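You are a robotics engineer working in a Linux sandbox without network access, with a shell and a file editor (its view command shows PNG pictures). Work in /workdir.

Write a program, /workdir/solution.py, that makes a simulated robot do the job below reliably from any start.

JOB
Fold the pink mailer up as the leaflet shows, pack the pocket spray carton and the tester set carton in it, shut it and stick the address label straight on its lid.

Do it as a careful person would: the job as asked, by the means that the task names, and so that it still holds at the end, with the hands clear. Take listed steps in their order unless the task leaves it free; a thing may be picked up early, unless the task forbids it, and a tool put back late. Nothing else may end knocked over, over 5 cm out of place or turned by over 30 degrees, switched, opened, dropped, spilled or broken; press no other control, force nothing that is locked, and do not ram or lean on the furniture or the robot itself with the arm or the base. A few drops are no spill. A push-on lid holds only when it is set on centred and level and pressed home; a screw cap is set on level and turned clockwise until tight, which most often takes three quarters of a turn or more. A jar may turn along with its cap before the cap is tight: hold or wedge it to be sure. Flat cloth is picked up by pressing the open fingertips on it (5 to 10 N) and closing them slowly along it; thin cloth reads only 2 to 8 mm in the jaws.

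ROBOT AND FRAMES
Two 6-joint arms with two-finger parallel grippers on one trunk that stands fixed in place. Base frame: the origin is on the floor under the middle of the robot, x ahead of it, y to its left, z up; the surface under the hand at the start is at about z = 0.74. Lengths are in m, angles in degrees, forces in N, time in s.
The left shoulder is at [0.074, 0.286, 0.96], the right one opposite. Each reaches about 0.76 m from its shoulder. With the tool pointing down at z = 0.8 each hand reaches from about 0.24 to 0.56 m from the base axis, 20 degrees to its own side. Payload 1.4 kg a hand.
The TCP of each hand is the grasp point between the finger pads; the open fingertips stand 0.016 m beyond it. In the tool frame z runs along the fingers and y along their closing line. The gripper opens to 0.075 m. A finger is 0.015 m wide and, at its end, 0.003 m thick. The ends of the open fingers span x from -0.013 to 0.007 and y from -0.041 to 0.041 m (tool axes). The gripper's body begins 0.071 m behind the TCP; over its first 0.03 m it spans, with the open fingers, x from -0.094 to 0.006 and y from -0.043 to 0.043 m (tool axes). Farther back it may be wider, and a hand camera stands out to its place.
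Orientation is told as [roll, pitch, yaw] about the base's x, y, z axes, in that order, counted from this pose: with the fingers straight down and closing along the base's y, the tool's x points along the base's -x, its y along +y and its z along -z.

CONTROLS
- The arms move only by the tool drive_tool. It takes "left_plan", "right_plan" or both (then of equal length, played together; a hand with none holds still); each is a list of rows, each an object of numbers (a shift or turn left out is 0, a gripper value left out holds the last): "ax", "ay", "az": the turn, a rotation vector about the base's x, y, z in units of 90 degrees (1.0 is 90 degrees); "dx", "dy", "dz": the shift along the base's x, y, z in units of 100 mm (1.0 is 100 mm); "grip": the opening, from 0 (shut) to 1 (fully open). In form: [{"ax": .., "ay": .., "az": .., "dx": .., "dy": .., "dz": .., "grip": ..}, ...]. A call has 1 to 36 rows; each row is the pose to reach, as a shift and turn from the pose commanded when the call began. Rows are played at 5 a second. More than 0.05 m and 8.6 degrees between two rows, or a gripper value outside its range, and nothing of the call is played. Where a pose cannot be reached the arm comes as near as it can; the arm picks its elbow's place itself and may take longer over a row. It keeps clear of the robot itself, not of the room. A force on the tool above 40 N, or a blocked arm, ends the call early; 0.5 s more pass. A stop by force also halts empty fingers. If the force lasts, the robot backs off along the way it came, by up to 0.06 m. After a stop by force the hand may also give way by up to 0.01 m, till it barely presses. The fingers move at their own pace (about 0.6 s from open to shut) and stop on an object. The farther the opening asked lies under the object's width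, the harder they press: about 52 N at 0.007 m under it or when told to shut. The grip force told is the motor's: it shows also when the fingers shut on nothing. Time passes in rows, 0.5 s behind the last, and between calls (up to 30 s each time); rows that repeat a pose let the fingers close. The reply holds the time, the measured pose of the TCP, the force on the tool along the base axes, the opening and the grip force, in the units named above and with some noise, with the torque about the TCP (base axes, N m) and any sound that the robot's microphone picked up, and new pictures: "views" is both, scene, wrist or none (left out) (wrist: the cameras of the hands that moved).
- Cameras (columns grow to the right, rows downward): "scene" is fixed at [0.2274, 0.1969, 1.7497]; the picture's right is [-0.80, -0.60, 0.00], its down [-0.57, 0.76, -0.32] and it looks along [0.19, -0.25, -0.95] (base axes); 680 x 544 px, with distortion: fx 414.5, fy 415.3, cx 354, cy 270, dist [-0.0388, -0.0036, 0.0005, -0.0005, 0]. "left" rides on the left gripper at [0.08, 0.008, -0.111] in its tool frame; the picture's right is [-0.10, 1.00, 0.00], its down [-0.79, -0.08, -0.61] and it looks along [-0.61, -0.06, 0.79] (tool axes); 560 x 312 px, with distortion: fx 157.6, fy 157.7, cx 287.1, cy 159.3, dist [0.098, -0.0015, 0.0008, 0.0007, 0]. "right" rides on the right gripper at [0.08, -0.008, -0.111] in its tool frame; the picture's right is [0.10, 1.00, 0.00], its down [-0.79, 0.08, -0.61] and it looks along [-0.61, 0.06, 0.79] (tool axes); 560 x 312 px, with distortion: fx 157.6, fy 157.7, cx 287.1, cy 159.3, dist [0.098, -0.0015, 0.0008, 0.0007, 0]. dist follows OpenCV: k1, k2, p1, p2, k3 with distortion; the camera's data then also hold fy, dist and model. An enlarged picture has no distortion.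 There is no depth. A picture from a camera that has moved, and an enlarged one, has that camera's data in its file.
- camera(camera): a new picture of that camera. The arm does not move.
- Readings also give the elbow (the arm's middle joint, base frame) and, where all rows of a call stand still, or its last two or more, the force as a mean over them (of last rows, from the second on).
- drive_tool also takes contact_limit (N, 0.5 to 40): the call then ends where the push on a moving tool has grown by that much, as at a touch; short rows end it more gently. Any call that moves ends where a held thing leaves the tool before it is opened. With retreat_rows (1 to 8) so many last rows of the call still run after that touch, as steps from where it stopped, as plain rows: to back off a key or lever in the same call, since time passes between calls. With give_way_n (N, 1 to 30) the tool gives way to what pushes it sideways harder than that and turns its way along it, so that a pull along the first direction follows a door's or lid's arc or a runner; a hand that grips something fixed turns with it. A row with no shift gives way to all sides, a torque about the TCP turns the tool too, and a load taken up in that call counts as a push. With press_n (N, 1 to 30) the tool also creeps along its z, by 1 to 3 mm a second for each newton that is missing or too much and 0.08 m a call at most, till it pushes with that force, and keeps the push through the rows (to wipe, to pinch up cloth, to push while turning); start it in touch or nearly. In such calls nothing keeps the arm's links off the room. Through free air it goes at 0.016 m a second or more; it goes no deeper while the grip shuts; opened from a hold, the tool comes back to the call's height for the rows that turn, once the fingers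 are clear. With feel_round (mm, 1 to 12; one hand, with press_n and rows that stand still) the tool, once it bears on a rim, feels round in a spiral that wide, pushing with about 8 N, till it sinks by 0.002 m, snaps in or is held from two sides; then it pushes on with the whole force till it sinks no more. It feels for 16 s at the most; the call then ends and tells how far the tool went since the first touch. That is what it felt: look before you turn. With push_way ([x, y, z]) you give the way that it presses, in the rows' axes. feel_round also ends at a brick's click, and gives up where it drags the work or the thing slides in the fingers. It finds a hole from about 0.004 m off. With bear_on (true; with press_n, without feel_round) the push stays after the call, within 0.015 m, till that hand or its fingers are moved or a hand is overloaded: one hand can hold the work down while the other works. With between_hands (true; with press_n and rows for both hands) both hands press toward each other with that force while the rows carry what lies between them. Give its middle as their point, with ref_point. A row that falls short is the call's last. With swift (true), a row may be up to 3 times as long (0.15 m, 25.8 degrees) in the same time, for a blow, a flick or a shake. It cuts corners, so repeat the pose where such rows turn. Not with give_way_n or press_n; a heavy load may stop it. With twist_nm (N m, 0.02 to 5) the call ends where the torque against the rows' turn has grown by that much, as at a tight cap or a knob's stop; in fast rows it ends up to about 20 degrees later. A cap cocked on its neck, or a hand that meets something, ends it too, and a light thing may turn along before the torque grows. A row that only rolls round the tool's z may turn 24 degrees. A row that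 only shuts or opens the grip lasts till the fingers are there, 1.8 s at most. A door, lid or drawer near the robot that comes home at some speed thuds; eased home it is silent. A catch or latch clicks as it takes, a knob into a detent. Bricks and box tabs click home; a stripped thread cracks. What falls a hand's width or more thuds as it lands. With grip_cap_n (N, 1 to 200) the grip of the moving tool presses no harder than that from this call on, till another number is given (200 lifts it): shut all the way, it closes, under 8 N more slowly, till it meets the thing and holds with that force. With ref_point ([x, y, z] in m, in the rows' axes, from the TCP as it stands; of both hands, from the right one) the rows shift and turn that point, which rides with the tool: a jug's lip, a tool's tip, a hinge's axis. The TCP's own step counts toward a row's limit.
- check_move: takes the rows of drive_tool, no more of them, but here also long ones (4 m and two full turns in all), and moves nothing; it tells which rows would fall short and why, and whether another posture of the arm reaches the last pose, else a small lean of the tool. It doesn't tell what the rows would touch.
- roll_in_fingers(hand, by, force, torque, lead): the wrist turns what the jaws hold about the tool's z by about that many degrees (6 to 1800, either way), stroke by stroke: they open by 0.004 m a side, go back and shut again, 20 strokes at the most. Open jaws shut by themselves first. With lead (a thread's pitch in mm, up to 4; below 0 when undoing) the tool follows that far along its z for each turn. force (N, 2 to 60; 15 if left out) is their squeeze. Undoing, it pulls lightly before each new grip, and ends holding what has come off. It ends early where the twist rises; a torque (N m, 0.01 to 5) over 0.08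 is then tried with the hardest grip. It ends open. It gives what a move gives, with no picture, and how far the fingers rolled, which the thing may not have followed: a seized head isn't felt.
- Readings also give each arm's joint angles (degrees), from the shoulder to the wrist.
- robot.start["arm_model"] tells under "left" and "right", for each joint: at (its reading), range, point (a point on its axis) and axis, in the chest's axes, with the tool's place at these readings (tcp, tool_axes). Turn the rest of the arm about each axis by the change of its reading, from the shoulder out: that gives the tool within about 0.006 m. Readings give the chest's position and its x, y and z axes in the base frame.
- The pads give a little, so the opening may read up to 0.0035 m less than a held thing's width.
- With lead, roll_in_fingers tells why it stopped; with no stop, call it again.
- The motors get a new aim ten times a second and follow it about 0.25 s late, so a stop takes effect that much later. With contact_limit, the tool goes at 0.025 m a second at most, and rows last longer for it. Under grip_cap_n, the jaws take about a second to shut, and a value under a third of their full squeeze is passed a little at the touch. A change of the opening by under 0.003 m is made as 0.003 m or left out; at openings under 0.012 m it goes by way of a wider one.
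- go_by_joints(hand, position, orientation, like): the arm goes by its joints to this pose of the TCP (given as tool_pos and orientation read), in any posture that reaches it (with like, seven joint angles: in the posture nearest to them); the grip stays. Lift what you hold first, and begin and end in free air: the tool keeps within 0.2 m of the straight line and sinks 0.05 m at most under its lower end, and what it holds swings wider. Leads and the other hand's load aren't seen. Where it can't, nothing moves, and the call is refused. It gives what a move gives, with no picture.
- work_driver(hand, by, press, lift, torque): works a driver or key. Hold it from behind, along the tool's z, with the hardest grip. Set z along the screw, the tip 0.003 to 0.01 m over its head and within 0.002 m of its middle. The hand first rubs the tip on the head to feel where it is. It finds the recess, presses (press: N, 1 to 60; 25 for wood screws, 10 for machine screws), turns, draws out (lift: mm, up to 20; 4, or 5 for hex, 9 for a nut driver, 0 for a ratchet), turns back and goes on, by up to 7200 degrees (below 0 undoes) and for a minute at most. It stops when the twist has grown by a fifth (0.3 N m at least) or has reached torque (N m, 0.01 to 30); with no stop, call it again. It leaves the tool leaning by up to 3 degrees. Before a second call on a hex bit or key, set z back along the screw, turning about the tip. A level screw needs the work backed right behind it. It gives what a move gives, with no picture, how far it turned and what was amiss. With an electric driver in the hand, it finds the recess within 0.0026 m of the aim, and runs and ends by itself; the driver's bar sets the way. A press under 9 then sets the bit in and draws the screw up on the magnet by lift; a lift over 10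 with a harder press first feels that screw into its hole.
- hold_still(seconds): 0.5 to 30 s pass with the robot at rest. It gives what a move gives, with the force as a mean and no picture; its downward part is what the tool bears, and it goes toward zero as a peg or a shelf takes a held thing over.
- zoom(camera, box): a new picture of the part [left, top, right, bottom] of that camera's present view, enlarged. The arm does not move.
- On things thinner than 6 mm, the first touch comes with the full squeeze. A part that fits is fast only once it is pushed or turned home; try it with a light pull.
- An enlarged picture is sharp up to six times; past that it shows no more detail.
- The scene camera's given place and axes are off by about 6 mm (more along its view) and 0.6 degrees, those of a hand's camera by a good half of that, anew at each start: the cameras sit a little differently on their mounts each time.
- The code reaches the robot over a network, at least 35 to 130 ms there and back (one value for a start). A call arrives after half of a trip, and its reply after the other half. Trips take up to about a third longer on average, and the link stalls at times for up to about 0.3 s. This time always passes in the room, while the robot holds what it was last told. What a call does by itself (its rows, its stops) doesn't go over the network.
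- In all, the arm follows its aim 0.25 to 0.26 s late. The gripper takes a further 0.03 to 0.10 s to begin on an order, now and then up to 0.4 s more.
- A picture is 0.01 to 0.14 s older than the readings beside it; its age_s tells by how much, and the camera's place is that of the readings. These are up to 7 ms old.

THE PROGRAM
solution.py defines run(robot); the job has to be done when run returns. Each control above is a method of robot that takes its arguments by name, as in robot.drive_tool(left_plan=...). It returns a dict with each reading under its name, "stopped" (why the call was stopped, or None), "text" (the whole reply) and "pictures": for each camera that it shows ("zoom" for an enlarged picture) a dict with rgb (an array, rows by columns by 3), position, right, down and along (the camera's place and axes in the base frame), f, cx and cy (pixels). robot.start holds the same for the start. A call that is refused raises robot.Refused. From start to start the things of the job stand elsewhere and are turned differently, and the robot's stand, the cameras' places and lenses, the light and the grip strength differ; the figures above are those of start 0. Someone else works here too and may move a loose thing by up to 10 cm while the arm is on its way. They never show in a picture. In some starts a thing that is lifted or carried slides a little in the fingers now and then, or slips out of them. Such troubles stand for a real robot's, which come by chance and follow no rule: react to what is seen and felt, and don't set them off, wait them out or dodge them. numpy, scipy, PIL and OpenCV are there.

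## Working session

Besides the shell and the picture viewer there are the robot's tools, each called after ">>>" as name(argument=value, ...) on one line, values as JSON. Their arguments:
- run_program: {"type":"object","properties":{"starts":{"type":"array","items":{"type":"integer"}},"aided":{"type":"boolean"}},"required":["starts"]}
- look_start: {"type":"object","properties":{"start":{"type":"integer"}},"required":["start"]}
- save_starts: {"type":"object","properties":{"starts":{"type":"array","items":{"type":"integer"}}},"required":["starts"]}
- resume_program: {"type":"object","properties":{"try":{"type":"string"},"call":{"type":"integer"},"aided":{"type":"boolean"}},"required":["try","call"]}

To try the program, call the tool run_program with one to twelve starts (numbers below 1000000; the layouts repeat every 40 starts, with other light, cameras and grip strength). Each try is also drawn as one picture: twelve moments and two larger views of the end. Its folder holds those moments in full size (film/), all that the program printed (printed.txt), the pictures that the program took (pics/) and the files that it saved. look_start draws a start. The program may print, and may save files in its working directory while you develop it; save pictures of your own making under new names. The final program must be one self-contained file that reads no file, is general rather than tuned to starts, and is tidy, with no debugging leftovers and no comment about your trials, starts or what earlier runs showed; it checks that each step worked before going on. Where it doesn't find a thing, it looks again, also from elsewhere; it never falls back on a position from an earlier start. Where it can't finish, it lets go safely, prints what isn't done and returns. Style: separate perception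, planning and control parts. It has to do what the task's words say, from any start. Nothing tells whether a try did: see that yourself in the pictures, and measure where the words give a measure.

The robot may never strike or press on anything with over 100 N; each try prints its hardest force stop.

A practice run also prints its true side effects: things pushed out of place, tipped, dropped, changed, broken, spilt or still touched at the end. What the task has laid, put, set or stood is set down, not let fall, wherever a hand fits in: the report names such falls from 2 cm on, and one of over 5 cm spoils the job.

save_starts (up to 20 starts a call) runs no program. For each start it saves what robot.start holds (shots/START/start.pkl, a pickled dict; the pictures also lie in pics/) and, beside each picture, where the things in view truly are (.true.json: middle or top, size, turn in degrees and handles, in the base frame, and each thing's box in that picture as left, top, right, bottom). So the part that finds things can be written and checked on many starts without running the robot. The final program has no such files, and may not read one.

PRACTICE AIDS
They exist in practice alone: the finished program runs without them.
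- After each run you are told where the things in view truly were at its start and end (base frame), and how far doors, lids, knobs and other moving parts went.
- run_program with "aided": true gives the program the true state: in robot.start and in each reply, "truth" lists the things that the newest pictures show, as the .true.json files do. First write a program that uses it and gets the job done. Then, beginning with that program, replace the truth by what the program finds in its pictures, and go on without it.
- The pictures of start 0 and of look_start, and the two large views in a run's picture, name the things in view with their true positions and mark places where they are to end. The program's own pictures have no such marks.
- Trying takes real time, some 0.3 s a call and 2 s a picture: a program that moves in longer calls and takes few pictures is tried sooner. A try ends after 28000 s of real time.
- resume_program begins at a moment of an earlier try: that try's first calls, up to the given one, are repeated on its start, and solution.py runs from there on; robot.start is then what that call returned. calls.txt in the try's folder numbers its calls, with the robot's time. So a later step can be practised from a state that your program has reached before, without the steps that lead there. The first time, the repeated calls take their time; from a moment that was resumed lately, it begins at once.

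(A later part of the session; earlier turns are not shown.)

```bash
cd /workdir && cat src/c_see.py src/e_plan.py
```

```text
# ============================================================== perception


class View:
    """A picture, the place of its camera and the colour measures that tell things apart."""

    def __init__(self, picture):
        self.rgb = np.asarray(picture['rgb'])
        axes = np.stack([picture['right'], picture['down'], picture['along']], 1)
        self.told = pose(vec(*picture['position']) * 1000, Rotation.from_matrix(axes).as_matrix())
        self.frame = self.told
        self.focal = vec(picture['f'], picture.get('fy', picture['f']))
        self.centre = vec(picture['cx'], picture['cy'])
        self.distortion = picture.get('dist')
        self.hand = self.reading = self.gap = None
        soft = cv2.GaussianBlur(self.rgb.astype(np.float32), (0, 0), 0.7)
        red, green, blue = np.moveaxis(soft + 5, 2, 0)
        self.light = np.log((red + green + blue) / 3)
        self.flush = red - green
        self.redness, self.blueness = np.log(red / green), np.log(blue / green)

    def project(self, points, frame=None):
        local = apply(inverse(self.frame if frame is None else frame), points)
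        x, y = np.moveaxis(local[..., :2] / np.maximum(local[..., 2:], 5), -1, 0)
        if self.distortion is not None:
            k1, k2, p1, p2 = self.distortion[:4]
            r2 = np.minimum(x * x + y * y, 6)
            scale = 1 + k1 * r2 + k2 * r2 * r2
            x, y = (x * scale + 2 * p1 * x * y + p2 * (r2 + 2 * x * x),
                    y * scale + p1 * (r2 + 2 * y * y) + 2 * p2 * x * y)
        return np.stack([x, y], -1) * self.focal + self.centre

    def contains(self, pixels, border=0):
        size = vec(*self.light.shape[::-1]) - 1
        return ((pixels >= border) & (pixels <= size - border)).all(-1)

    def box_round(self, points, border=6):
        pixels = self.project(points)
        size = vec(*self.light.shape[::-1])
        return [*np.clip(pixels.min(0) - border, 0, size - 20),
                *np.clip(pixels.max(0) + border, 20, size)]


def sample(image, pixels):
    pixels = np.asarray(pixels, np.float32)
    grid = pixels.reshape(-1, 1, 2) if pixels.ndim < 3 else pixels
    values = cv2.remap(image, grid, None, cv2.INTER_LINEAR, borderMode=cv2.BORDER_REPLICATE)
    return values.reshape(pixels.shape[:-1] + image.shape[2:])


def is_pink(redness, blueness):
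    return (redness > 0.18) & (blueness > -0.3) & (blueness < 0.1 + 0.6 * redness)


def is_green(redness):
    return redness < -0.15


def nudge(values, centre=vec(0, 0, 0)):
    """A small rigid motion: three shifts, then three turns about a centre."""
    return pose(values[:3]) @ about(centre, values[3:6])


def camera_place(view, tool, mount):
    on_hand = inverse(view.reading) @ view.told
    return tool @ nudge(mount, on_hand[:3, 3]) @ on_hand


def solve(misfit, start, spread, prior=None, scale=np.inf, rounds=3):
    """Robust least squares with a Gaussian prior. Gives the values and their information."""
    values = np.array(start, float)
    prior = np.zeros(len(values)) if prior is None else prior
    weights = np.asarray(spread, float) ** -2
    for _ in range(rounds):
        errors = misfit(values)
        slopes = np.stack([(misfit(values + step) - errors) / 0.02
                           for step in np.eye(len(values)) * 0.02], 1)
        trusted = slopes.T / (1 + (errors / scale) ** 2)
        information = trusted @ slopes + np.diag(weights)
        values -= np.linalg.solve(information, trusted @ errors + weights * (values - prior))
    return values, information


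def blank_outline():
    """Points on the flat blank's rim and their outward normals."""
    mask = np.zeros((1700, 1900), np.uint8)

    def cell(points):
        return np.round((points[:, :2] + (235, 135)) * 4).astype(np.int32)

    for panel in PANELS.values():
        cv2.fillPoly(mask, [cell(panel.outline)], 1)
    points, normals = [], []
    for panel in PANELS.values():
        spots, ways = along_edges(panel.outline, 4)
        for out in (np.cross(ways, UP), np.cross(UP, ways)):
            free = np.all([mask[tuple(cell(spots + out * d).T[::-1])] == 0 for d in (1.5, 4, 7)], 0)
            points.append(spots[free])
            normals.append(out[free])
    return np.vstack(points), np.vstack(normals)


RIM, RIM_NORMALS = blank_outline()


def image_normals(view, frame, points, ways, outward):
    """Pixels of edge points and the unit normals of their edges in the picture."""
    pixels = view.project(points, frame)
    normals = (view.project(points + ways, frame) - pixels)[:, ::-1] * (1, -1)
    normals /= np.linalg.norm(normals, axis=1, keepdims=True) + 1e-9
    flip = ((view.project(points + outward, frame) - pixels) * normals).sum(1) < 0
    return pixels, np.where(flip[:, None], -normals, normals)


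def strongest_step(steps, allowed, offsets):
    """Place and size of the best step along each search line, near ones preferred."""
    score = steps * allowed * (1 - 0.3 * abs(offsets) / offsets[-1])
    line = np.arange(len(steps))
    best = np.clip(score.argmax(1), 1, len(offsets) - 2)
    before, at, after = (steps[line, best + k] for k in (-1, 0, 1))
    fine = np.clip(0.5 * (before - after) / np.minimum(before - 2 * at + after, -1e-6), -1, 1)
    return offsets[best] + fine * (offsets[1] - offsets[0]), score[line, best]


def match_rim(view, frame, base, reach):
    """Where the flat blank's rim really lies in a picture: points, pixels, normals."""
    points, outward = apply(base, RIM), RIM_NORMALS @ base[:3, :3].T
    facing = ((frame[:3, 3] - points) * outward).sum(1) > 0
    points = points + np.where(facing, -CARD / 2, CARD / 2)[:, None] * UP
    pixels, normals = image_normals(view, frame, points, np.cross(outward, UP), outward)
    seen = view.contains(pixels, 4) & (apply(inverse(frame), points)[:, 2] > 30)
    if not seen.any():
        return points[seen], pixels[seen], normals[seen]
    points, pixels, normals = points[seen], pixels[seen], normals[seen]
    offsets = np.arange(-reach - 3, reach + 3.1, 0.5)
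    lines = pixels[:, None] + normals[:, None] * offsets[:, None]
    flush, redness, blueness = (sample(image, lines)
                                for image in (view.flush, view.redness, view.blueness))
    allowed = is_pink(redness, blueness)[:, :-12] & is_green(redness)[:, 12:]
    shift, size = strongest_step(flush[:, 4:-8] - flush[:, 8:-4], allowed, offsets[6:-6])
    found = size > 8
    return points[found], (pixels + normals * shift[:, None])[found], normals[found]


def fit_rim(view, model, spread, reaches):
    """Fit the values of `model`, which gives a camera frame and the blank's pose for them."""
    values = np.zeros(len(spread))
    for reach in reaches:
        frame, base = model(values)
        points, pixels, normals = match_rim(view, frame, base, reach)
        if len(points) < 40:
            return None
        points = apply(inverse(base), points)

        def misfit(trial):
            frame, base = model(trial)
            return ((view.project(apply(base, points), frame) - pixels) * normals).sum(1)

        values, information = solve(misfit, values, spread, scale=reach / 4)
    return values, information, int((abs(misfit(values)) < 1.2).sum())


def camera_from_blank(view, base, doubt=1.0):
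    """The camera's frame in the blank's axes, with its information, or None."""
    centre = base[:3, 3]
    fit = fit_rim(view, lambda values: (nudge(values, centre) @ view.frame, base),
                  vec(12, 12, 12, 4, 4, 4), [max(3, r * doubt) for r in (25, 20, 14, 10, 6, 4, 3, 3)])
    if fit is None or fit[2] < 80:
        return None
    return nudge(fit[0], centre) @ view.frame, fit[1]


def refit_blank(view, base):
    """The flat blank's pose from a picture whose camera is known, and how many points agree."""
    def moved(values):
        return base @ flat_shift(values)

    fit = fit_rim(view, lambda values: (view.frame, moved(values)), vec(30, 30, 10),
                  (30, 20, 12, 6, 4, 3))
    return (base, 0) if fit is None else (moved(fit[0]), fit[2])


def flat_shift(values):
    return pose((values[0], values[1], 0), turn((0, 0, values[2])))


class TableMap:
    """A picture laid out on a level plane, x down the rows and y along the columns."""

    def __init__(self, view, height=TABLE, cell=3.0, low=(60, -750), high=(950, 650)):
        self.cell, self.low, self.height = cell, vec(*low), height
        self.x, self.y = np.meshgrid(*(np.arange(a, b, cell) for a, b in zip(low, high)),
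                                     indexing='ij')
        pixels = view.project(np.stack([self.x, self.y, np.full(self.x.shape, height)], -1))
        self.seen = view.contains(pixels, 1)
        self.light, self.redness, self.blueness = (
            sample(image, pixels) for image in (view.light, view.redness, view.blueness))

    def cells(self, points):
        return np.round((np.asarray(points)[..., :2] - self.low) / self.cell).astype(np.int32)

    def at(self, image, points):
        rows, columns = np.moveaxis(self.cells(points), -1, 0)
        return image[np.clip(rows, 0, image.shape[0] - 1), np.clip(columns, 0, image.shape[1] - 1)]

    def draw(self, polygons):
        mask = np.zeros(self.x.shape, np.uint8)
        for polygon in polygons:
            cv2.fillPoly(mask, [np.ascontiguousarray(self.cells(polygon)[:, ::-1])], 1)
        return mask > 0


def find_blank(view, yaws=range(0, 360, 4)):
    """Rough pose of the flat blank in an overhead picture, and how well it matches (0 to 1)."""
    chart = TableMap(view, cell=4.0)
    votes = (is_pink(chart.redness, chart.blueness) * 1.0 - is_green(chart.redness)) * chart.seen
    votes = cv2.copyMakeBorder(votes.astype(np.float32), 70, 70, 70, 70, cv2.BORDER_CONSTANT)
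    best = (-np.inf, None)
    for yaw in yaws:
        shape = np.zeros((141, 141), np.uint8)
        for panel in PANELS.values():
            corners = (panel.outline @ turn((0, 0, yaw)).T)[:, 1::-1] / chart.cell + 70
            cv2.fillPoly(shape, [np.round(corners).astype(np.int32)], 1)
        halo = cv2.dilate(shape, np.ones((7, 7), np.uint8)) - shape
        scores = cv2.matchTemplate(votes, shape - 0.5 * halo.astype(np.float32), cv2.TM_CCORR)
        score = scores.max() / (shape.sum() + 0.5 * halo.sum())
        if score > best[0]:
            cell = np.unravel_index(scores.argmax(), scores.shape)
            best = (score, flat_pose(chart.x[cell], chart.y[cell], yaw))
    return best[1], best[0]


def fingertip_pixels(view):
    """The outermost pixel of each open finger in a hand camera's enlarged picture."""
    on_hand = inverse(view.reading) @ view.told
    found = []
    for s in (1, -1):
        corner = vec(3.5, s * (view.gap / 2 + 1.5), 14.5)
        guess, root = view.project([corner, corner + (0, s * 1.5, -15)], on_hand)
        dark = ((view.redness < 0.15) & (view.redness > -0.12) & (view.light < np.log(110)))
        dark = cv2.morphologyEx(dark.astype(np.uint8), cv2.MORPH_OPEN, np.ones((3, 3), np.uint8))
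        labels = cv2.connectedComponents(dark)[1]
        rows, columns = np.nonzero(labels)
        near = np.hypot(columns - guess[0], rows - guess[1]) < 70
        if near.sum() < 200:
            continue
        finger = np.bincount(labels[rows[near], columns[near]]).argmax()
        pixels = np.stack([columns, rows], 1)[near & (labels[rows, columns] == finger)]
        way = unit(guess - root)
        ahead = pixels @ way
        end = pixels[ahead > ahead.max() - 4].mean(0)
        end = end + way * (ahead.max() - end @ way)
        around = end + np.array(arc((0, 0), 14, -70, 70, 7)) @ [way, way[::-1] * (1, -1)]
        clear = is_pink(sample(view.redness, around), sample(view.blueness, around)).all()
        if clear and np.linalg.norm(end - guess) < 45:
            found.append((corner, end))
    return found


class Survey:
    """Finds the errors of the joints and cameras from pictures of the flat blank."""

    SCENE, BLANK = vec(7, 7, 10, 0.7, 0.7, 0.7), vec(80, 80, 8)
    ARM = vec(1.2, 1.5, 1.5, 2, 2, 2, 3, 3, 3, 0.4, 0.4, 0.4)
    PLAY = vec(1.3, 1.6, 1.0, 0.22, 0.22, 0.25)

    def __init__(self, rig):
        self.rig = rig
        self.values = np.zeros(30)
        self.placings, self.sightings, self.fingertips = [], [], []

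    @property
    def blank(self):
        return self.placings[-1] @ flat_shift(self.values[-3:])

    def blank_lies_at(self, base):
        self.placings.append(base)
        self.values = np.append(self.values, (0, 0, 0))

    def add_picture(self, view, base, doubt):
        """Use a picture that shows the blank near `base`; False if the rim wasn't found."""
        fit = camera_from_blank(view, base, doubt)
        if fit is None:
            return False
        frame, information = fit
        covariance = np.linalg.inv(information)
        if view.hand:
            lever = np.eye(6)
            lever[:3, 3:] = np.cross(np.eye(3), view.reading[:3, 3] - base[:3, 3]) * np.pi / 180
            covariance += lever @ np.diag(self.PLAY ** 2) @ lever.T
        whiten = np.linalg.cholesky(np.linalg.inv(covariance)).T
        self.sightings.append((view, len(self.placings) - 1, inverse(base) @ frame, whiten))
        return True

    def add_fingertips(self, view):
        self.fingertips += [(view, corner, pixel) for corner, pixel in fingertip_pixels(view)]

    @staticmethod
    def of_arm(values, hand):
        first = 6 + 12 * HANDS.index(hand)
        return values[first:first + 6], values[first + 6:first + 12]

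    def misfit(self, values):
        errors = []
        for view, placing, seen, whiten in self.sightings:
            base = self.placings[placing] @ flat_shift(values[30 + 3 * placing:])
            if view.hand:
                offsets, mount = self.of_arm(values, view.hand)
                frame = camera_place(view, self.rig[view.hand].shifted(view.reading, offsets), mount)
            else:
                frame = nudge(values, view.told[:3, 3]) @ view.told
            off, centre = base @ seen @ inverse(frame), base[:3, 3]
            errors.append(whiten @ np.append(apply(off, centre) - centre, turn_of(off[:3, :3])))
        for view, corner, pixel in self.fingertips:
            on_hand = camera_place(view, np.eye(4), self.of_arm(values, view.hand)[1])
            errors.append((view.project(corner, on_hand) - pixel) / 2)
        return np.concatenate(errors)

    def settle(self):
        spread = np.concatenate([self.SCENE, self.ARM, self.ARM] + [self.BLANK] * len(self.placings))
        self.values = solve(self.misfit, self.values, spread, scale=4, rounds=2)[0]
        for hand in HANDS:
            self.rig[hand].recalibrate(*self.of_arm(self.values, hand))
        self.rig.scene_error = nudge(self.values, self.rig.scene_place)


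# ============================================================== planning: room to move

MARGIN = 22.0
GUARD_BALL = (-44, 0, -75, 58)


class Block:
    """A box in the room; `frame` is at its middle."""

    def __init__(self, frame, size):
        self.frame, self.size = frame, vec(*size)

    @classmethod
    def standing(cls, place, size):
        return cls(place @ pose(UP * size[2] / 2), size)

    def distance(self, points):
        beyond = abs(apply(inverse(self.frame), points)) - self.size / 2
        return np.linalg.norm(np.maximum(beyond, 0), axis=-1) + np.minimum(beyond.max(-1), 0)


TABLE_TOP = Block(pose((500, 0, TABLE - 200)), (3000, 3000, 400))
TRUNK = Block(pose((0, 0, 660)), (290, 1200, 400))


def mailer_blocks(base, folds):
    blocks = []
    for name, frame in panel_frames(base, folds).items():
        low, high = PANELS[name].outline.min(0), PANELS[name].outline.max(0)
        blocks.append(Block(frame @ pose((low + high) / 2), high - low + UP * CARD))
    return blocks


class Room:
    """What one arm must keep clear of: blocks, the robot's trunk and the other arm."""

    def __init__(self, hand, on_hand, blocks, other=None):
        self.hand, self.blocks, self.other = hand, blocks, other
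        self.on_hand = np.vstack([GUARD_BALL, on_hand])

    def clearances(self, tools):
        """For each pose of a stack, the distance to each thing."""
        centres, radii = arm_balls(self.hand, tools, self.on_hand)
        found = [(block.distance(centres[:, 1:]) - radii[1:]).min(1) for block in self.blocks]
        found.append((TRUNK.distance(centres) - radii).min(1) + MARGIN / 2)
        if self.other:
            apart = np.linalg.norm(centres[:, :, None] - self.other[0][0], axis=-1)
            found.append((apart - radii[:, None] - self.other[1]).min((1, 2)))
        return np.stack(found, 1)


def by_joints(hand, corners):
    """Tool poses close together on straight lines in joint space through the corners."""
    joints = [corners[0]]
    for start, end in zip(corners, corners[1:]):
        tips = apply(tool_pose(hand, [start, end]), TIP)
        count = int(max(abs(end - start).max() / 6.5, np.linalg.norm(tips[1] - tips[0]) / 32)) + 1
        joints += list(np.linspace(start, end, count + 1)[1:])
    return tool_pose(hand, joints)


def ways_out(hand, tool, height):
    """Joint-space corners of a few ways from a pose up to a height over the table."""
    tip, ways = apply(tool, TIP), []
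    for aside in (vec(0, 0, 0), tool[:3, 2] * -60, vec(-70, 0, 0), vec(-20, SIDE[hand] * 100, 0)):
        rise = max(0.0, TABLE + height - tip[2] - aside[2])
        shifts = [aside + UP * rise * part for part in np.linspace(0, 1, int(rise / 55) + 2)]
        joints = joints_for(hand, np.array([pose(shift) @ tool for shift in shifts]))
        corners = [joints_for(hand, tool), *within_range(joints, 5)]
        ways.append([corner for k, corner in enumerate(corners)
                     if k == 0 or abs(corner - corners[k - 1]).max() > 0.01])
    return ways


def plan_travel(room, start, goal):
    """Paths of tool poses from start to goal, the clear and short ones first."""
    hand, options = room.hand, []
    ends = room.clearances(np.array([start, goal]))
    for height in (0, 60, 110, 180, 260):
        for out in ways_out(hand, start, height):
            for back in ways_out(hand, goal, height):
                path = by_joints(hand, out + back[::-1])
                steps = np.linalg.norm(np.diff(apply(path, [TIP, WRIST]), axis=0), axis=2).max(1)
                gone = np.append(0, np.cumsum(steps))[:, None]
                needed = np.minimum(np.minimum(ends[0] + gone / 6, ends[1] + (gone[-1] - gone) / 6),
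                                    MARGIN) - 3
                lack = max(0.0, (needed - room.clearances(path)).max())
                options.append((lack * 200 + gone[-1, 0], lack, path[1:]))
        if sum(lack == 0 for _, lack, _ in options) >= 3:
            break
    return [path for _, _, path in sorted(options, key=lambda option: option[0])]


def between(start, goal, part, middle=vec(0, 0, 0)):
    """A pose of the mailer on the way between two others."""
    here, there = apply(start, middle), apply(goal, middle)
    return (pose((there - here) * part)
            @ about(here, UP * wrap(yaw_of(goal) - yaw_of(start)) * part) @ start)
```

```bash
cd /workdir && cat src/f_moves.py src/g_ctrl.py
```

```text
# ============================================================== planning: the folds
# These ways are lists of stops in the mailer's axes.

LID_LEFT, LID_AWAY = 0.0, -90.0
LANDING = 14
UPRIGHT = {'front': 89, 'back': 89}
GRIPS = {'front': ('front', 45, 38, 40), 'lid': ('back', 50, 138, 40), 'tuck': ('back', 38, 168, 30)}


class Hinge:
    """A place on a crease, from which points are named by radius and angle."""

    def __init__(self, name, station=0.0, folds=UPRIGHT):
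        panel = PANELS[name]
        frame = panel_frames(np.eye(4), folds)[panel.parent]
        self.origin = apply(frame, panel.pivot + abs(panel.axis) * station)
        self.up = frame[:3, 2]
        self.out = frame[:3, :3] @ np.cross(UP, panel.axis)

    def ray(self, angle):
        return self.out * cosd(angle) + self.up * sind(angle)

    def at(self, radius, angle, behind=0.0):
        """The point on the flap when folded to `angle`, or so far off its outer face."""
        return self.origin + radius * self.ray(angle) + behind * self.ray(angle - 90)

    def press(self, radius, angle, rotation, moment=0.0, behind=4.0, **more):
        """Shut fingertips that push the flap to `angle` against its crease's moment (N mm)."""
        return touch(self.at(radius, angle, behind), rotation,
                     push=self.ray(angle + 90) * moment / radius, **{'speed': 70, **more})


def stance(hand, inward=0.0, forward=0.0, yaw=0.0, facing=LID_AWAY):
    """A lean of the tool in the axes of a mailer that faces a given way."""
    return turn((0, 0, -facing)) @ lean(hand, inward, forward, yaw)


def touch(point, rotation, gap=0.0, across=0.0, **more):
    return Stop(tip_at(point, rotation, across), gap, **more)


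def press_on(point, rotation, force):
    """Come down gently on a point and push."""
    down = touch(point, rotation, speed=LANDING)
    return [down.moved(UP * 14), down, down.but(push=UP * -force)]


def pinch_way(hand, place, angle):
    """Take the front wall, or the lid by its top or a wing, and hold it upright."""
    crease, station, radius, inward = GRIPS[place]
    hinge = Hinge(crease, -SIDE[hand] * station)

    def grip(at, gap, forward=0, **more):
        return touch(hinge.at(radius, at), stance(hand, inward, forward, -90), gap, **more)

    around = grip(angle - 2, 60 if crease == 'back' else 40, speed=80)
    away = UP * {'front': 45, 'lid': 90, 'tuck': 60}[place]
    first = grip(angle - 1, around.gap, 8 * (place != 'front')).moved(away)
    return [first, around, grip(90, 30, speed=60), grip(90, 0, rest=0.4), grip(90, 0, push=UP * -5)]


def prise_way():
    """Raise the flat lid by a finger's pad set against the tuck flap's edge."""
    hinge, radius, gap = Hinge('back'), TUCK_END - HALF_V, 40

    def pad(point, push=(0, 0, 0), **more):
        return touch(point, stance('left', 6, facing=LID_LEFT), gap, gap / 2, push=push, **more)

    def raised(angle):
        lift = 180 * min(1, angle / 18) / radius
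        return pad(hinge.at(radius, angle), lift * hinge.ray(angle + 90) - 5 * hinge.ray(angle),
                   speed=50, rest=2.0 * (angle == 34))

    outside = hinge.at(radius + 9, 0) + UP * 0.5
    return [pad(outside + UP * 14), pad(outside, speed=LANDING), pad(outside, UP * -3),
            pad(hinge.at(radius, 0), UP * -3 - hinge.out * 7, speed=20),
            *map(raised, np.linspace(0, 34, 6)),
            pad(hinge.at(radius + 2, 24), speed=80), pad(hinge.at(radius + 12, 17), speed=80)]


def back_wall_way():
    """Slip under the raised tuck flap and bend the back wall well beyond upright."""
    hinge = Hinge('back')

    def tip(radius, angle, inward, moment=140, **more):
        return hinge.press(radius, angle, stance('left', inward, facing=LID_LEFT), moment, **more)

    return [tip(240, 10, 40, 0, behind=0), tip(222, 1.5, 40, 0, behind=0),
            tip(200, 2, 40, 0, behind=0), tip(192, 12, 45),
            *(tip(185, angle, 50, speed=100) for angle in range(20, 77, 14)),
            tip(100, 84, 55, speed=100), tip(46, 90, 55, speed=100),
            *(tip(46, angle, 50, speed=40) for angle in (100, 110, 120, 130)),
            tip(46, 138, 45, 160, speed=40, rest=10),
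            tip(46, 120, 50, 70), tip(46, 100, 50, 0), tip(46, 70, 50, 0), tip(80, 45, 50, 0)]


def front_wall_way():
    """Slip a pad under the lifted front wall; then bend the wall as far as it goes."""
    hinge, gap = Hinge('front', 35), 22

    def pad(point, inward, push=(0, 0, 0), **more):
        return touch(point, stance('right', inward, facing=LID_LEFT), gap, -gap / 2, push=push, **more)

    def bent(radius, angle, inward=45, moment=150, **more):
        return pad(hinge.at(radius, angle, 1), inward, hinge.ray(angle + 90) * moment / radius,
                   **{'speed': 40, **more})

    under = [pad(hinge.at(85, 0) + UP * 16, 50), pad(hinge.at(72, 0) + UP * 2, 50, speed=40),
             pad(hinge.at(47, 0) + UP * 2, 50, speed=40)]
    return under, [bent(47, 15, 50, 100), bent(47, 30, 50), *(bent(46, a) for a in range(45, 136, 15)),
                   bent(46, 150, moment=320, rest=15), bent(46, 135, moment=100),
                   bent(46, 120, moment=50), bent(46, 100, moment=0), bent(46, 70, moment=0),
                   bent(90, 55, moment=0, speed=100)]


def ear_way(hand, wall):
    """Push an ear round and far beyond its place, so that it springs back to just there."""
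    back = wall == 'back'
    hinge = Hinge(f'{wall} ear{MARK[hand]}', (HALF_V + 26) * (1 if back else -1))

    def tip(angle, moment=45, radius=36, behind=5, **more):
        part = np.clip(angle / 130, 0, 1)
        rotation = stance(hand, 45 + 17 * part, 35 * part if back else 20 - 13 * part)
        return hinge.press(radius, angle, rotation, moment, behind, **more).moved(UP * -8 * part)

    start = tip(0, 0, 38, 22)
    return [start.moved(UP * 45), start, tip(0, 0, 38), *map(tip, range(15, 136, 15)),
            tip(150, rest=8), *(tip(angle, 0) for angle in (130, 110, 90, 70)),
            tip(45, 0, 50).moved(UP * 40)]


def scoop_way(hand):
    """The fingertips go under the lifted side flap. Gives stops and the mailer's lift at each."""
    hinge = Hinge('outer' + MARK[hand], -13)
    lifts = [100, 100, *range(94, 3, -10)]
    radii = [148, *np.interp(lifts[1:], (4, 80, 100), (90, 100, 114))]
    angles = [-11, *np.interp(lifts[1:], (4, 100), (42, -15))]
    return [hinge.press(radius, angle, stance(hand, 55, 10 + angle / 5), behind=0).moved(UP * lift)
            for radius, angle, lift in zip(radii, angles, lifts)], lifts


def roll_way(hand):
    """Raise the outer wall, roll the inner wall over the ears and squeeze both together."""
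    hinge = Hinge('outer' + MARK[hand], -13)

    def inner(inside, height, inward, gap, push=(0, 0), **more):
        return touch(hinge.origin - hinge.out * inside + UP * height, stance(hand, inward, 28), gap,
                     -SIDE[hand] * gap / 2, push=UP * push[1] - hinge.out * push[0], **more)

    return [hinge.press(70, 58, stance(hand, 55, 25), 90), hinge.press(45, 70, stance(hand, 55, 28), 90),
            hinge.press(45, 92, stance(hand, 50, 28), 150),
            inner(-4, 92, 45, 0, (2, 0), speed=70), inner(12, 94, 45, 0, (2.5, -0.5), speed=70),
            inner(28, 86, 35, 30, (2, -1.5), speed=50), inner(38, 66, 22, 54, (1, -2.5), speed=50),
            inner(36, 48, 15, 48, (0, -2.5), speed=40), inner(30, 33, 8, 38, (0, -2), speed=40),
            inner(24, 24, 0, 29, (0, -1), speed=40), inner(15, 22, 0, 19, speed=20),
            inner(7, 22, 0, 8, speed=20), inner(3, 22, 0, 0, rest=0.6)]


def click_way(hand):
    """Press on the double wall's top, which drives its tab home."""
    way = press_on(vec(-SIDE[hand] * (HALF_U - 3), -3, WALL + CARD), stance(hand, 12, 22, -70), 13)
    return way + [way[1], way[0].moved(UP * 20, speed=100)]


def wing_way(hand):
    hinge = Hinge('wing' + MARK[hand], LID_V + 60)

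    def tip(angle, moment=70, radius=38, behind=5, **more):
        rotation = stance(hand, 60, 35 * np.clip(angle / 130, 0, 1))
        return hinge.press(radius, angle, rotation, moment, behind, **more)

    return [tip(0, 0, 75, 32), tip(0, 0, 38, 32), tip(0, 0), *map(tip, range(15, 151, 15)),
            tip(162, rest=8), *(tip(angle, 0) for angle in (140, 115, 90, 65)), tip(45, 0, 70)]


def tuck_way(hand):
    """Turn the pinched tuck flap about its crease, then let go of it."""
    held = pinch_way(hand, 'tuck', 90)[-2]

    def flap(angle):
        lid = -max(0, angle - 50) / 2
        return panel_frames(np.eye(4), {'back': 90, 'lid': lid, 'tuck': angle})['tuck']

    def turned(angle, **more):
        return held.placed(flap(angle) @ inverse(flap(0))).but(**{'push': UP * -2, 'rest': 0, **more})

    free = turned(50, gap=36, push=(0, 0, 0), rest=0.6)
    return [*map(turned, range(0, 81, 10)), turned(88, rest=6), turned(70), turned(50), free,
            free.moved(free.tool[:3, 2] * -60)]


def lid_way(hand, folds):
    """One finger leads the tuck flap in behind the front wall, the other presses the lid shut."""
    station, first, slack = -SIDE[hand] * 5, folds.get('lid', 0), folds['tuck']
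    top = Hinge('lid', station)

    def straddle(lid, tuck, radius, forward, inward=0.0, onward=0.0, gap=None, behind=2.5):
        point = Hinge('tuck', station, {**UPRIGHT, 'lid': lid}).at(radius, tuck, behind)
        gap = gap or ((point - top.origin) @ top.ray(lid + 90) - 1) / cosd(lid - forward)
        spoke = unit(top.origin - point)
        return touch(point, stance(hand, 15, forward, -90), gap, -SIDE[hand] * gap / 2, speed=40,
                     push=spoke * inward + np.cross(spoke, (1, 0, 0)) * onward)

    def press(angle, gap, forward, force, **more):
        return touch(top.at(64, angle, 1.5), stance(hand, 15, forward, -90), gap,
                     SIDE[hand] * gap / 2, push=UP * -force, speed=30, **more)

    start = straddle(first, slack, 44, 10, gap=70, behind=22)
    return [start.moved(UP * 15), start, straddle(first, slack, 44, 10, gap=70),
            straddle(first + 4, slack + 15, 42, 10, 1.5, 0.3, 70), straddle(first + 6, 78, 42, 8, 3.5, 0.4, 70),
            straddle(first + 8, 92, 40, 6, 3.7, 0.3, 60), straddle(first + 12, 104, 36, 6, 3.7, 0.6),
            straddle(28, 110, 35, 6, 3.2, 1.6), straddle(40, 112, 35, 8, 2, 2),
            *(straddle(lid, 112, 35, lid - 37, 1, 2) for lid in (50, 58, 65)),
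            press(70, 56, 26, 2), press(76, 66, 20, 3), press(90, 70, 15, 5), press(90, 70, 15, 10, rest=8),
            press(90, 70, 15, 0), press(90, 70, 15, 0).moved(UP * 70, speed=100)]


# ============================================================== planning: the cartons

GRIP_DEPTH = 9.0


def carton_balls(tool, carton):
    """Balls in tool axes that fill a held carton."""
    spots = [carton.size * (a, b, 0) / 2 - vec(a, b, 0) * 12 for a in (-1, 0, 1) for b in (-1, 1)]
    return np.c_[apply(inverse(tool) @ carton.frame, spots), [14] * len(spots)]


def plan_packing(room, carton, goal):
    """How much room the best way leaves, and its tool poses at the carton and at its goal."""
    options = []
    for spin in (0, 180):
        for tilt in (-12, 0, 12, 24, 36):
            held = tip_at(UP * (carton.size[2] / 2 - GRIP_DEPTH), turn((0, 0, spin)) @ lean('left', 0, tilt))
            for flip in (0, 180):
                tools = np.array([carton.frame @ held, goal @ pose(rotation=turn((0, 0, flip))) @ held])
                above = pose(UP * 50) @ tools
                ease = min(joint_room(room.hand, np.vstack([tools, above])).min() - 4,
                           room.clearances(tools[:1]).min() - 5)
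                options.append((min(ease, 12) - abs(tilt - 6) / 12, *tools))
    return max(options, key=lambda option: option[0])


# ============================================================== planning: the label
# Label axes: u across, v along it from the free end to the far end, origin at its middle.

LABEL = vec(60, 80)
FEEDER = vec(120, 118, 75)
BITE = 13.0


class LabelGrip:
    """A pinch on the label's free end, bent up by `slope`, by fingers that come `askew`."""

    def __init__(self, hand, slope, askew, flip):
        self.hand, self.slope, self.flip = hand, slope, flip
        z = vec(sind(askew), cosd(askew), 0)
        x = np.cross(UP, z) * flip
        self.axes = np.stack([x, np.cross(z, x), z], 1)

    def at(self, v, w, gap=0.0, slope=None, **more):
        """The stop with the lower fingertip at this place."""
        rotation = turn((-(self.slope if slope is None else slope), 0, 0)) @ self.axes
        return touch(vec(0, v, w), rotation, gap, -self.flip * gap / 2, **{'speed': 30, **more})

    def take_way(self):
        end, slope = -LABEL[1] / 2, self.slope
        v, w = end + BITE * cosd(slope), -BITE * sind(slope)
        clear = self.at(v - 18, w - 3, 40)
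        return [clear.moved(UP * 40), clear, self.at(v, w, 36), self.at(end + BITE - 2, -2, 20),
                self.at(end + BITE, 2, 0, rest=0.8)]


# ============================================================== control

ROWS_PER_SECOND = 5
ROWS_PER_CALL = 36
JOINT_STIFFNESS = vec(80, 80, 80, 10, 10, 10)
JOINT_FRICTION = vec(0.3, 0.5, 0.35, 0.25, 0.15, 0.08)
UNSEEN_GIVE = 0.1
TURN_SPEED = 36


class Arm:
    """One arm: what its motors read, what it was told, and how far both are from the truth."""

    def __init__(self, hand):
        self.hand = hand
        self.offsets = np.zeros(6)
        self.mount = np.zeros(6)
        self.sag = np.zeros(6)
        self.reading = self.gap = self.command = self.aim = None

    def update(self, reply):
        hand = self.hand
        angles = Rotation.from_euler('xyz', reply[hand + '_orientation'], degrees=True)
        self.reading = pose(vec(*reply[hand + '_tool_pos']) * 1000, angles.as_matrix() @ DOWN)
        self.gap = reply[hand + '_finger_gap'] * 1000

    def relax(self):
        """Take the measured pose as the commanded one, as the robot does after a stop."""
        self.command = self.reading
        self.aim = Stop(self.tool, self.aim.gap if self.aim else min(self.gap, FULL_GAP))

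    def recalibrate(self, offsets, mount):
        self.offsets, self.mount = offsets, mount
        self.aim = Stop(self.shifted(self.command, offsets - self.sag), self.aim.gap)

    def learn_sag(self, rate=0.6):
        """In free air, what the joints lag behind their aim is made up for from now on."""
        if joint_room(self.hand, self.reading) > 2:
            self.sag = np.clip(self.sag + rate * self.give, -2, 2)

    def shifted(self, tool, offsets):
        joints = joints_for(self.hand, tool)
        return tool_pose(self.hand, joints + offsets) @ inverse(tool_pose(self.hand, joints)) @ tool

    @property
    def give(self):
        """How far the joints lie behind their command because of a load."""
        return joints_for(self.hand, self.command) - joints_for(self.hand, self.reading) - self.sag

    @property
    def tool(self):
        return self.shifted(self.reading, self.offsets - UNSEEN_GIVE * self.give)

    @property
    def tip(self):
        return apply(self.tool, TIP)

    @property
    def lag(self):
        """How far the fingertips are from where they were sent."""
        return apply(self.aim.tool, TIP) - self.tip

    @property
    def load(self):
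        """The force that the fingertips exert, from how far the soft joints give way."""
        torques = JOINT_STIFFNESS * np.radians(self.give)
        slopes = tip_slopes(self.hand, joints_for(self.hand, self.reading)) / JOINT_FRICTION
        return np.linalg.lstsq(slopes.T, torques / JOINT_FRICTION, rcond=None)[0]

    def push_for(self, shift):
        """The added force that moves the fingertips by `shift` under an unchanged load."""
        slopes = tip_slopes(self.hand, joints_for(self.hand, self.reading))
        return np.linalg.solve(slopes / JOINT_STIFFNESS @ slopes.T, shift / 1000)

    def command_for(self, stop):
        give = 0
        if stop.push.any():
            slopes = tip_slopes(self.hand, joints_for(self.hand, stop.tool))
            give = np.degrees(stop.push @ slopes / JOINT_STIFFNESS) * (1 + UNSEEN_GIVE)
        return self.shifted(stop.tool, give + self.sag - self.offsets)

    def rows(self, stops):
        """The stops with others between them, one for each row."""
        here, rows = self.aim, []
        for stop in stops:
            there = stop.but(tool=here.tool if stop.tool is None else stop.tool,
                             gap=here.gap if stop.gap is None else stop.gap)
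            start, end = apply(here.tool, TIP), apply(there.tool, TIP)
            swing = turn_of(there.tool[:3, :3] @ here.tool[:3, :3].T)
            first, last = self.command_for(here), self.command_for(there)
            count = int(np.ceil(max(
                ROWS_PER_SECOND * np.linalg.norm(end - start) / there.speed,
                ROWS_PER_SECOND * np.linalg.norm(swing) / TURN_SPEED,
                np.linalg.norm(there.push - here.push) / 3,
                np.linalg.norm((last - first)[:3, 3]) / 42,
                np.linalg.norm(turn_of(last[:3, :3] @ first[:3, :3].T)) / 7.8, 1) - 0.01))
            for part in np.arange(1, count + 1) / count:
                rows.append(Stop(
                    tip_at(start + (end - start) * part, turn(swing * part) @ here.tool[:3, :3]),
                    here.gap + (there.gap - here.gap) * part,
                    here.push + (there.push - here.push) * part))
            rows += rows[-1:] * round(there.rest * ROWS_PER_SECOND)
            here = there
        return rows

    def plan(self, rows):
        """The rows as drive_tool takes them."""
        keys = ('dx', 'dy', 'dz', 'ax', 'ay', 'az', 'grip')
        plan = []
        for row in rows:
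            command = self.command_for(row)
            plan.append(dict(zip(keys, map(float, (
                *(command - self.command)[:3, 3] / 100,
                *turn_of(command[:3, :3] @ self.command[:3, :3].T) / 90,
                np.clip(row.gap / FULL_GAP, 0, 1))))))
        return plan


class Rig:
    """Both arms and the cameras, in true millimetres."""

    def __init__(self, robot):
        self.robot = robot
        self.arms = {hand: Arm(hand) for hand in HANDS}
        self.scene_place = vec(*robot.start['pictures']['scene']['position']) * 1000
        self.scene_error = np.eye(4)
        self.heard = ''
        self.take(robot.start)
        for arm in self.arms.values():
            arm.relax()

    def __getitem__(self, hand):
        return self.arms[hand]

    def take(self, reply):
        for hand, arm in self.arms.items():
            if hand + '_tool_pos' in reply:
                arm.update(reply)
        self.heard += reply['text']
        return reply

    def move(self, ways, **options):
        """Play each hand's stops; False if that was cut short."""
        rows = {hand: self[hand].rows(stops) for hand, stops in ways.items()}
        count = max(map(len, rows.values()))
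        for first in range(0, count, ROWS_PER_CALL):
            last = min(count, first + ROWS_PER_CALL)
            part = {hand: [way[min(k, len(way) - 1)] for k in range(first, last)]
                    for hand, way in rows.items()}
            reply = self.take(self.robot.drive_tool(
                **{hand + '_plan': self[hand].plan(part[hand]) for hand in part}, **options))
            for hand, way in part.items():
                self[hand].aim, self[hand].command = way[-1], self[hand].command_for(way[-1])
            aims = {hand: [arm.aim] for hand, arm in self.arms.items()}
            short = [hand for hand in part if hand + ' hand out of reach' in reply['text']]
            for hand in (HANDS if reply['stopped'] else short):
                self[hand].relax()
            slipped = re.match(r'stopped in row (\d+).*held thing left', reply['stopped'] or '')
            if slipped:
                rest = {hand: way[min(first + int(slipped[1]), len(way)) - 1:]
                        for hand, way in rows.items()}
                return self.move({**aims, **rest}, **options)
            if short or reply['stopped']:
                return False
        return True

    def can_follow(self, hand, stops):
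        """Whether the robot would let the hand go through these stops."""
        picked = stops[::-(len(stops) // ROWS_PER_CALL + 1)][::-1]
        reply = self.robot.check_move(**{hand + '_plan': self[hand].plan(picked)})
        return 'fall short' not in reply['text']

    def wait(self, seconds):
        self.take(self.robot.hold_still(seconds=seconds))

    def view(self, camera, box=None):
        """A new picture, placed where its camera truly is as far as that is known."""
        if box is None:
            picture = self.robot.camera(camera=camera)['pictures'][camera]
        else:
            picture = self.robot.zoom(camera=camera, box=[int(b) for b in box])['pictures']['zoom']
        view = View(picture)
        if camera == 'scene':
            view.frame = self.scene_error @ view.told
        else:
            arm = self[camera]
            view.hand, view.reading, view.gap = camera, arm.reading, arm.gap
            view.frame = camera_place(view, arm.tool, arm.mount)
        return view
```

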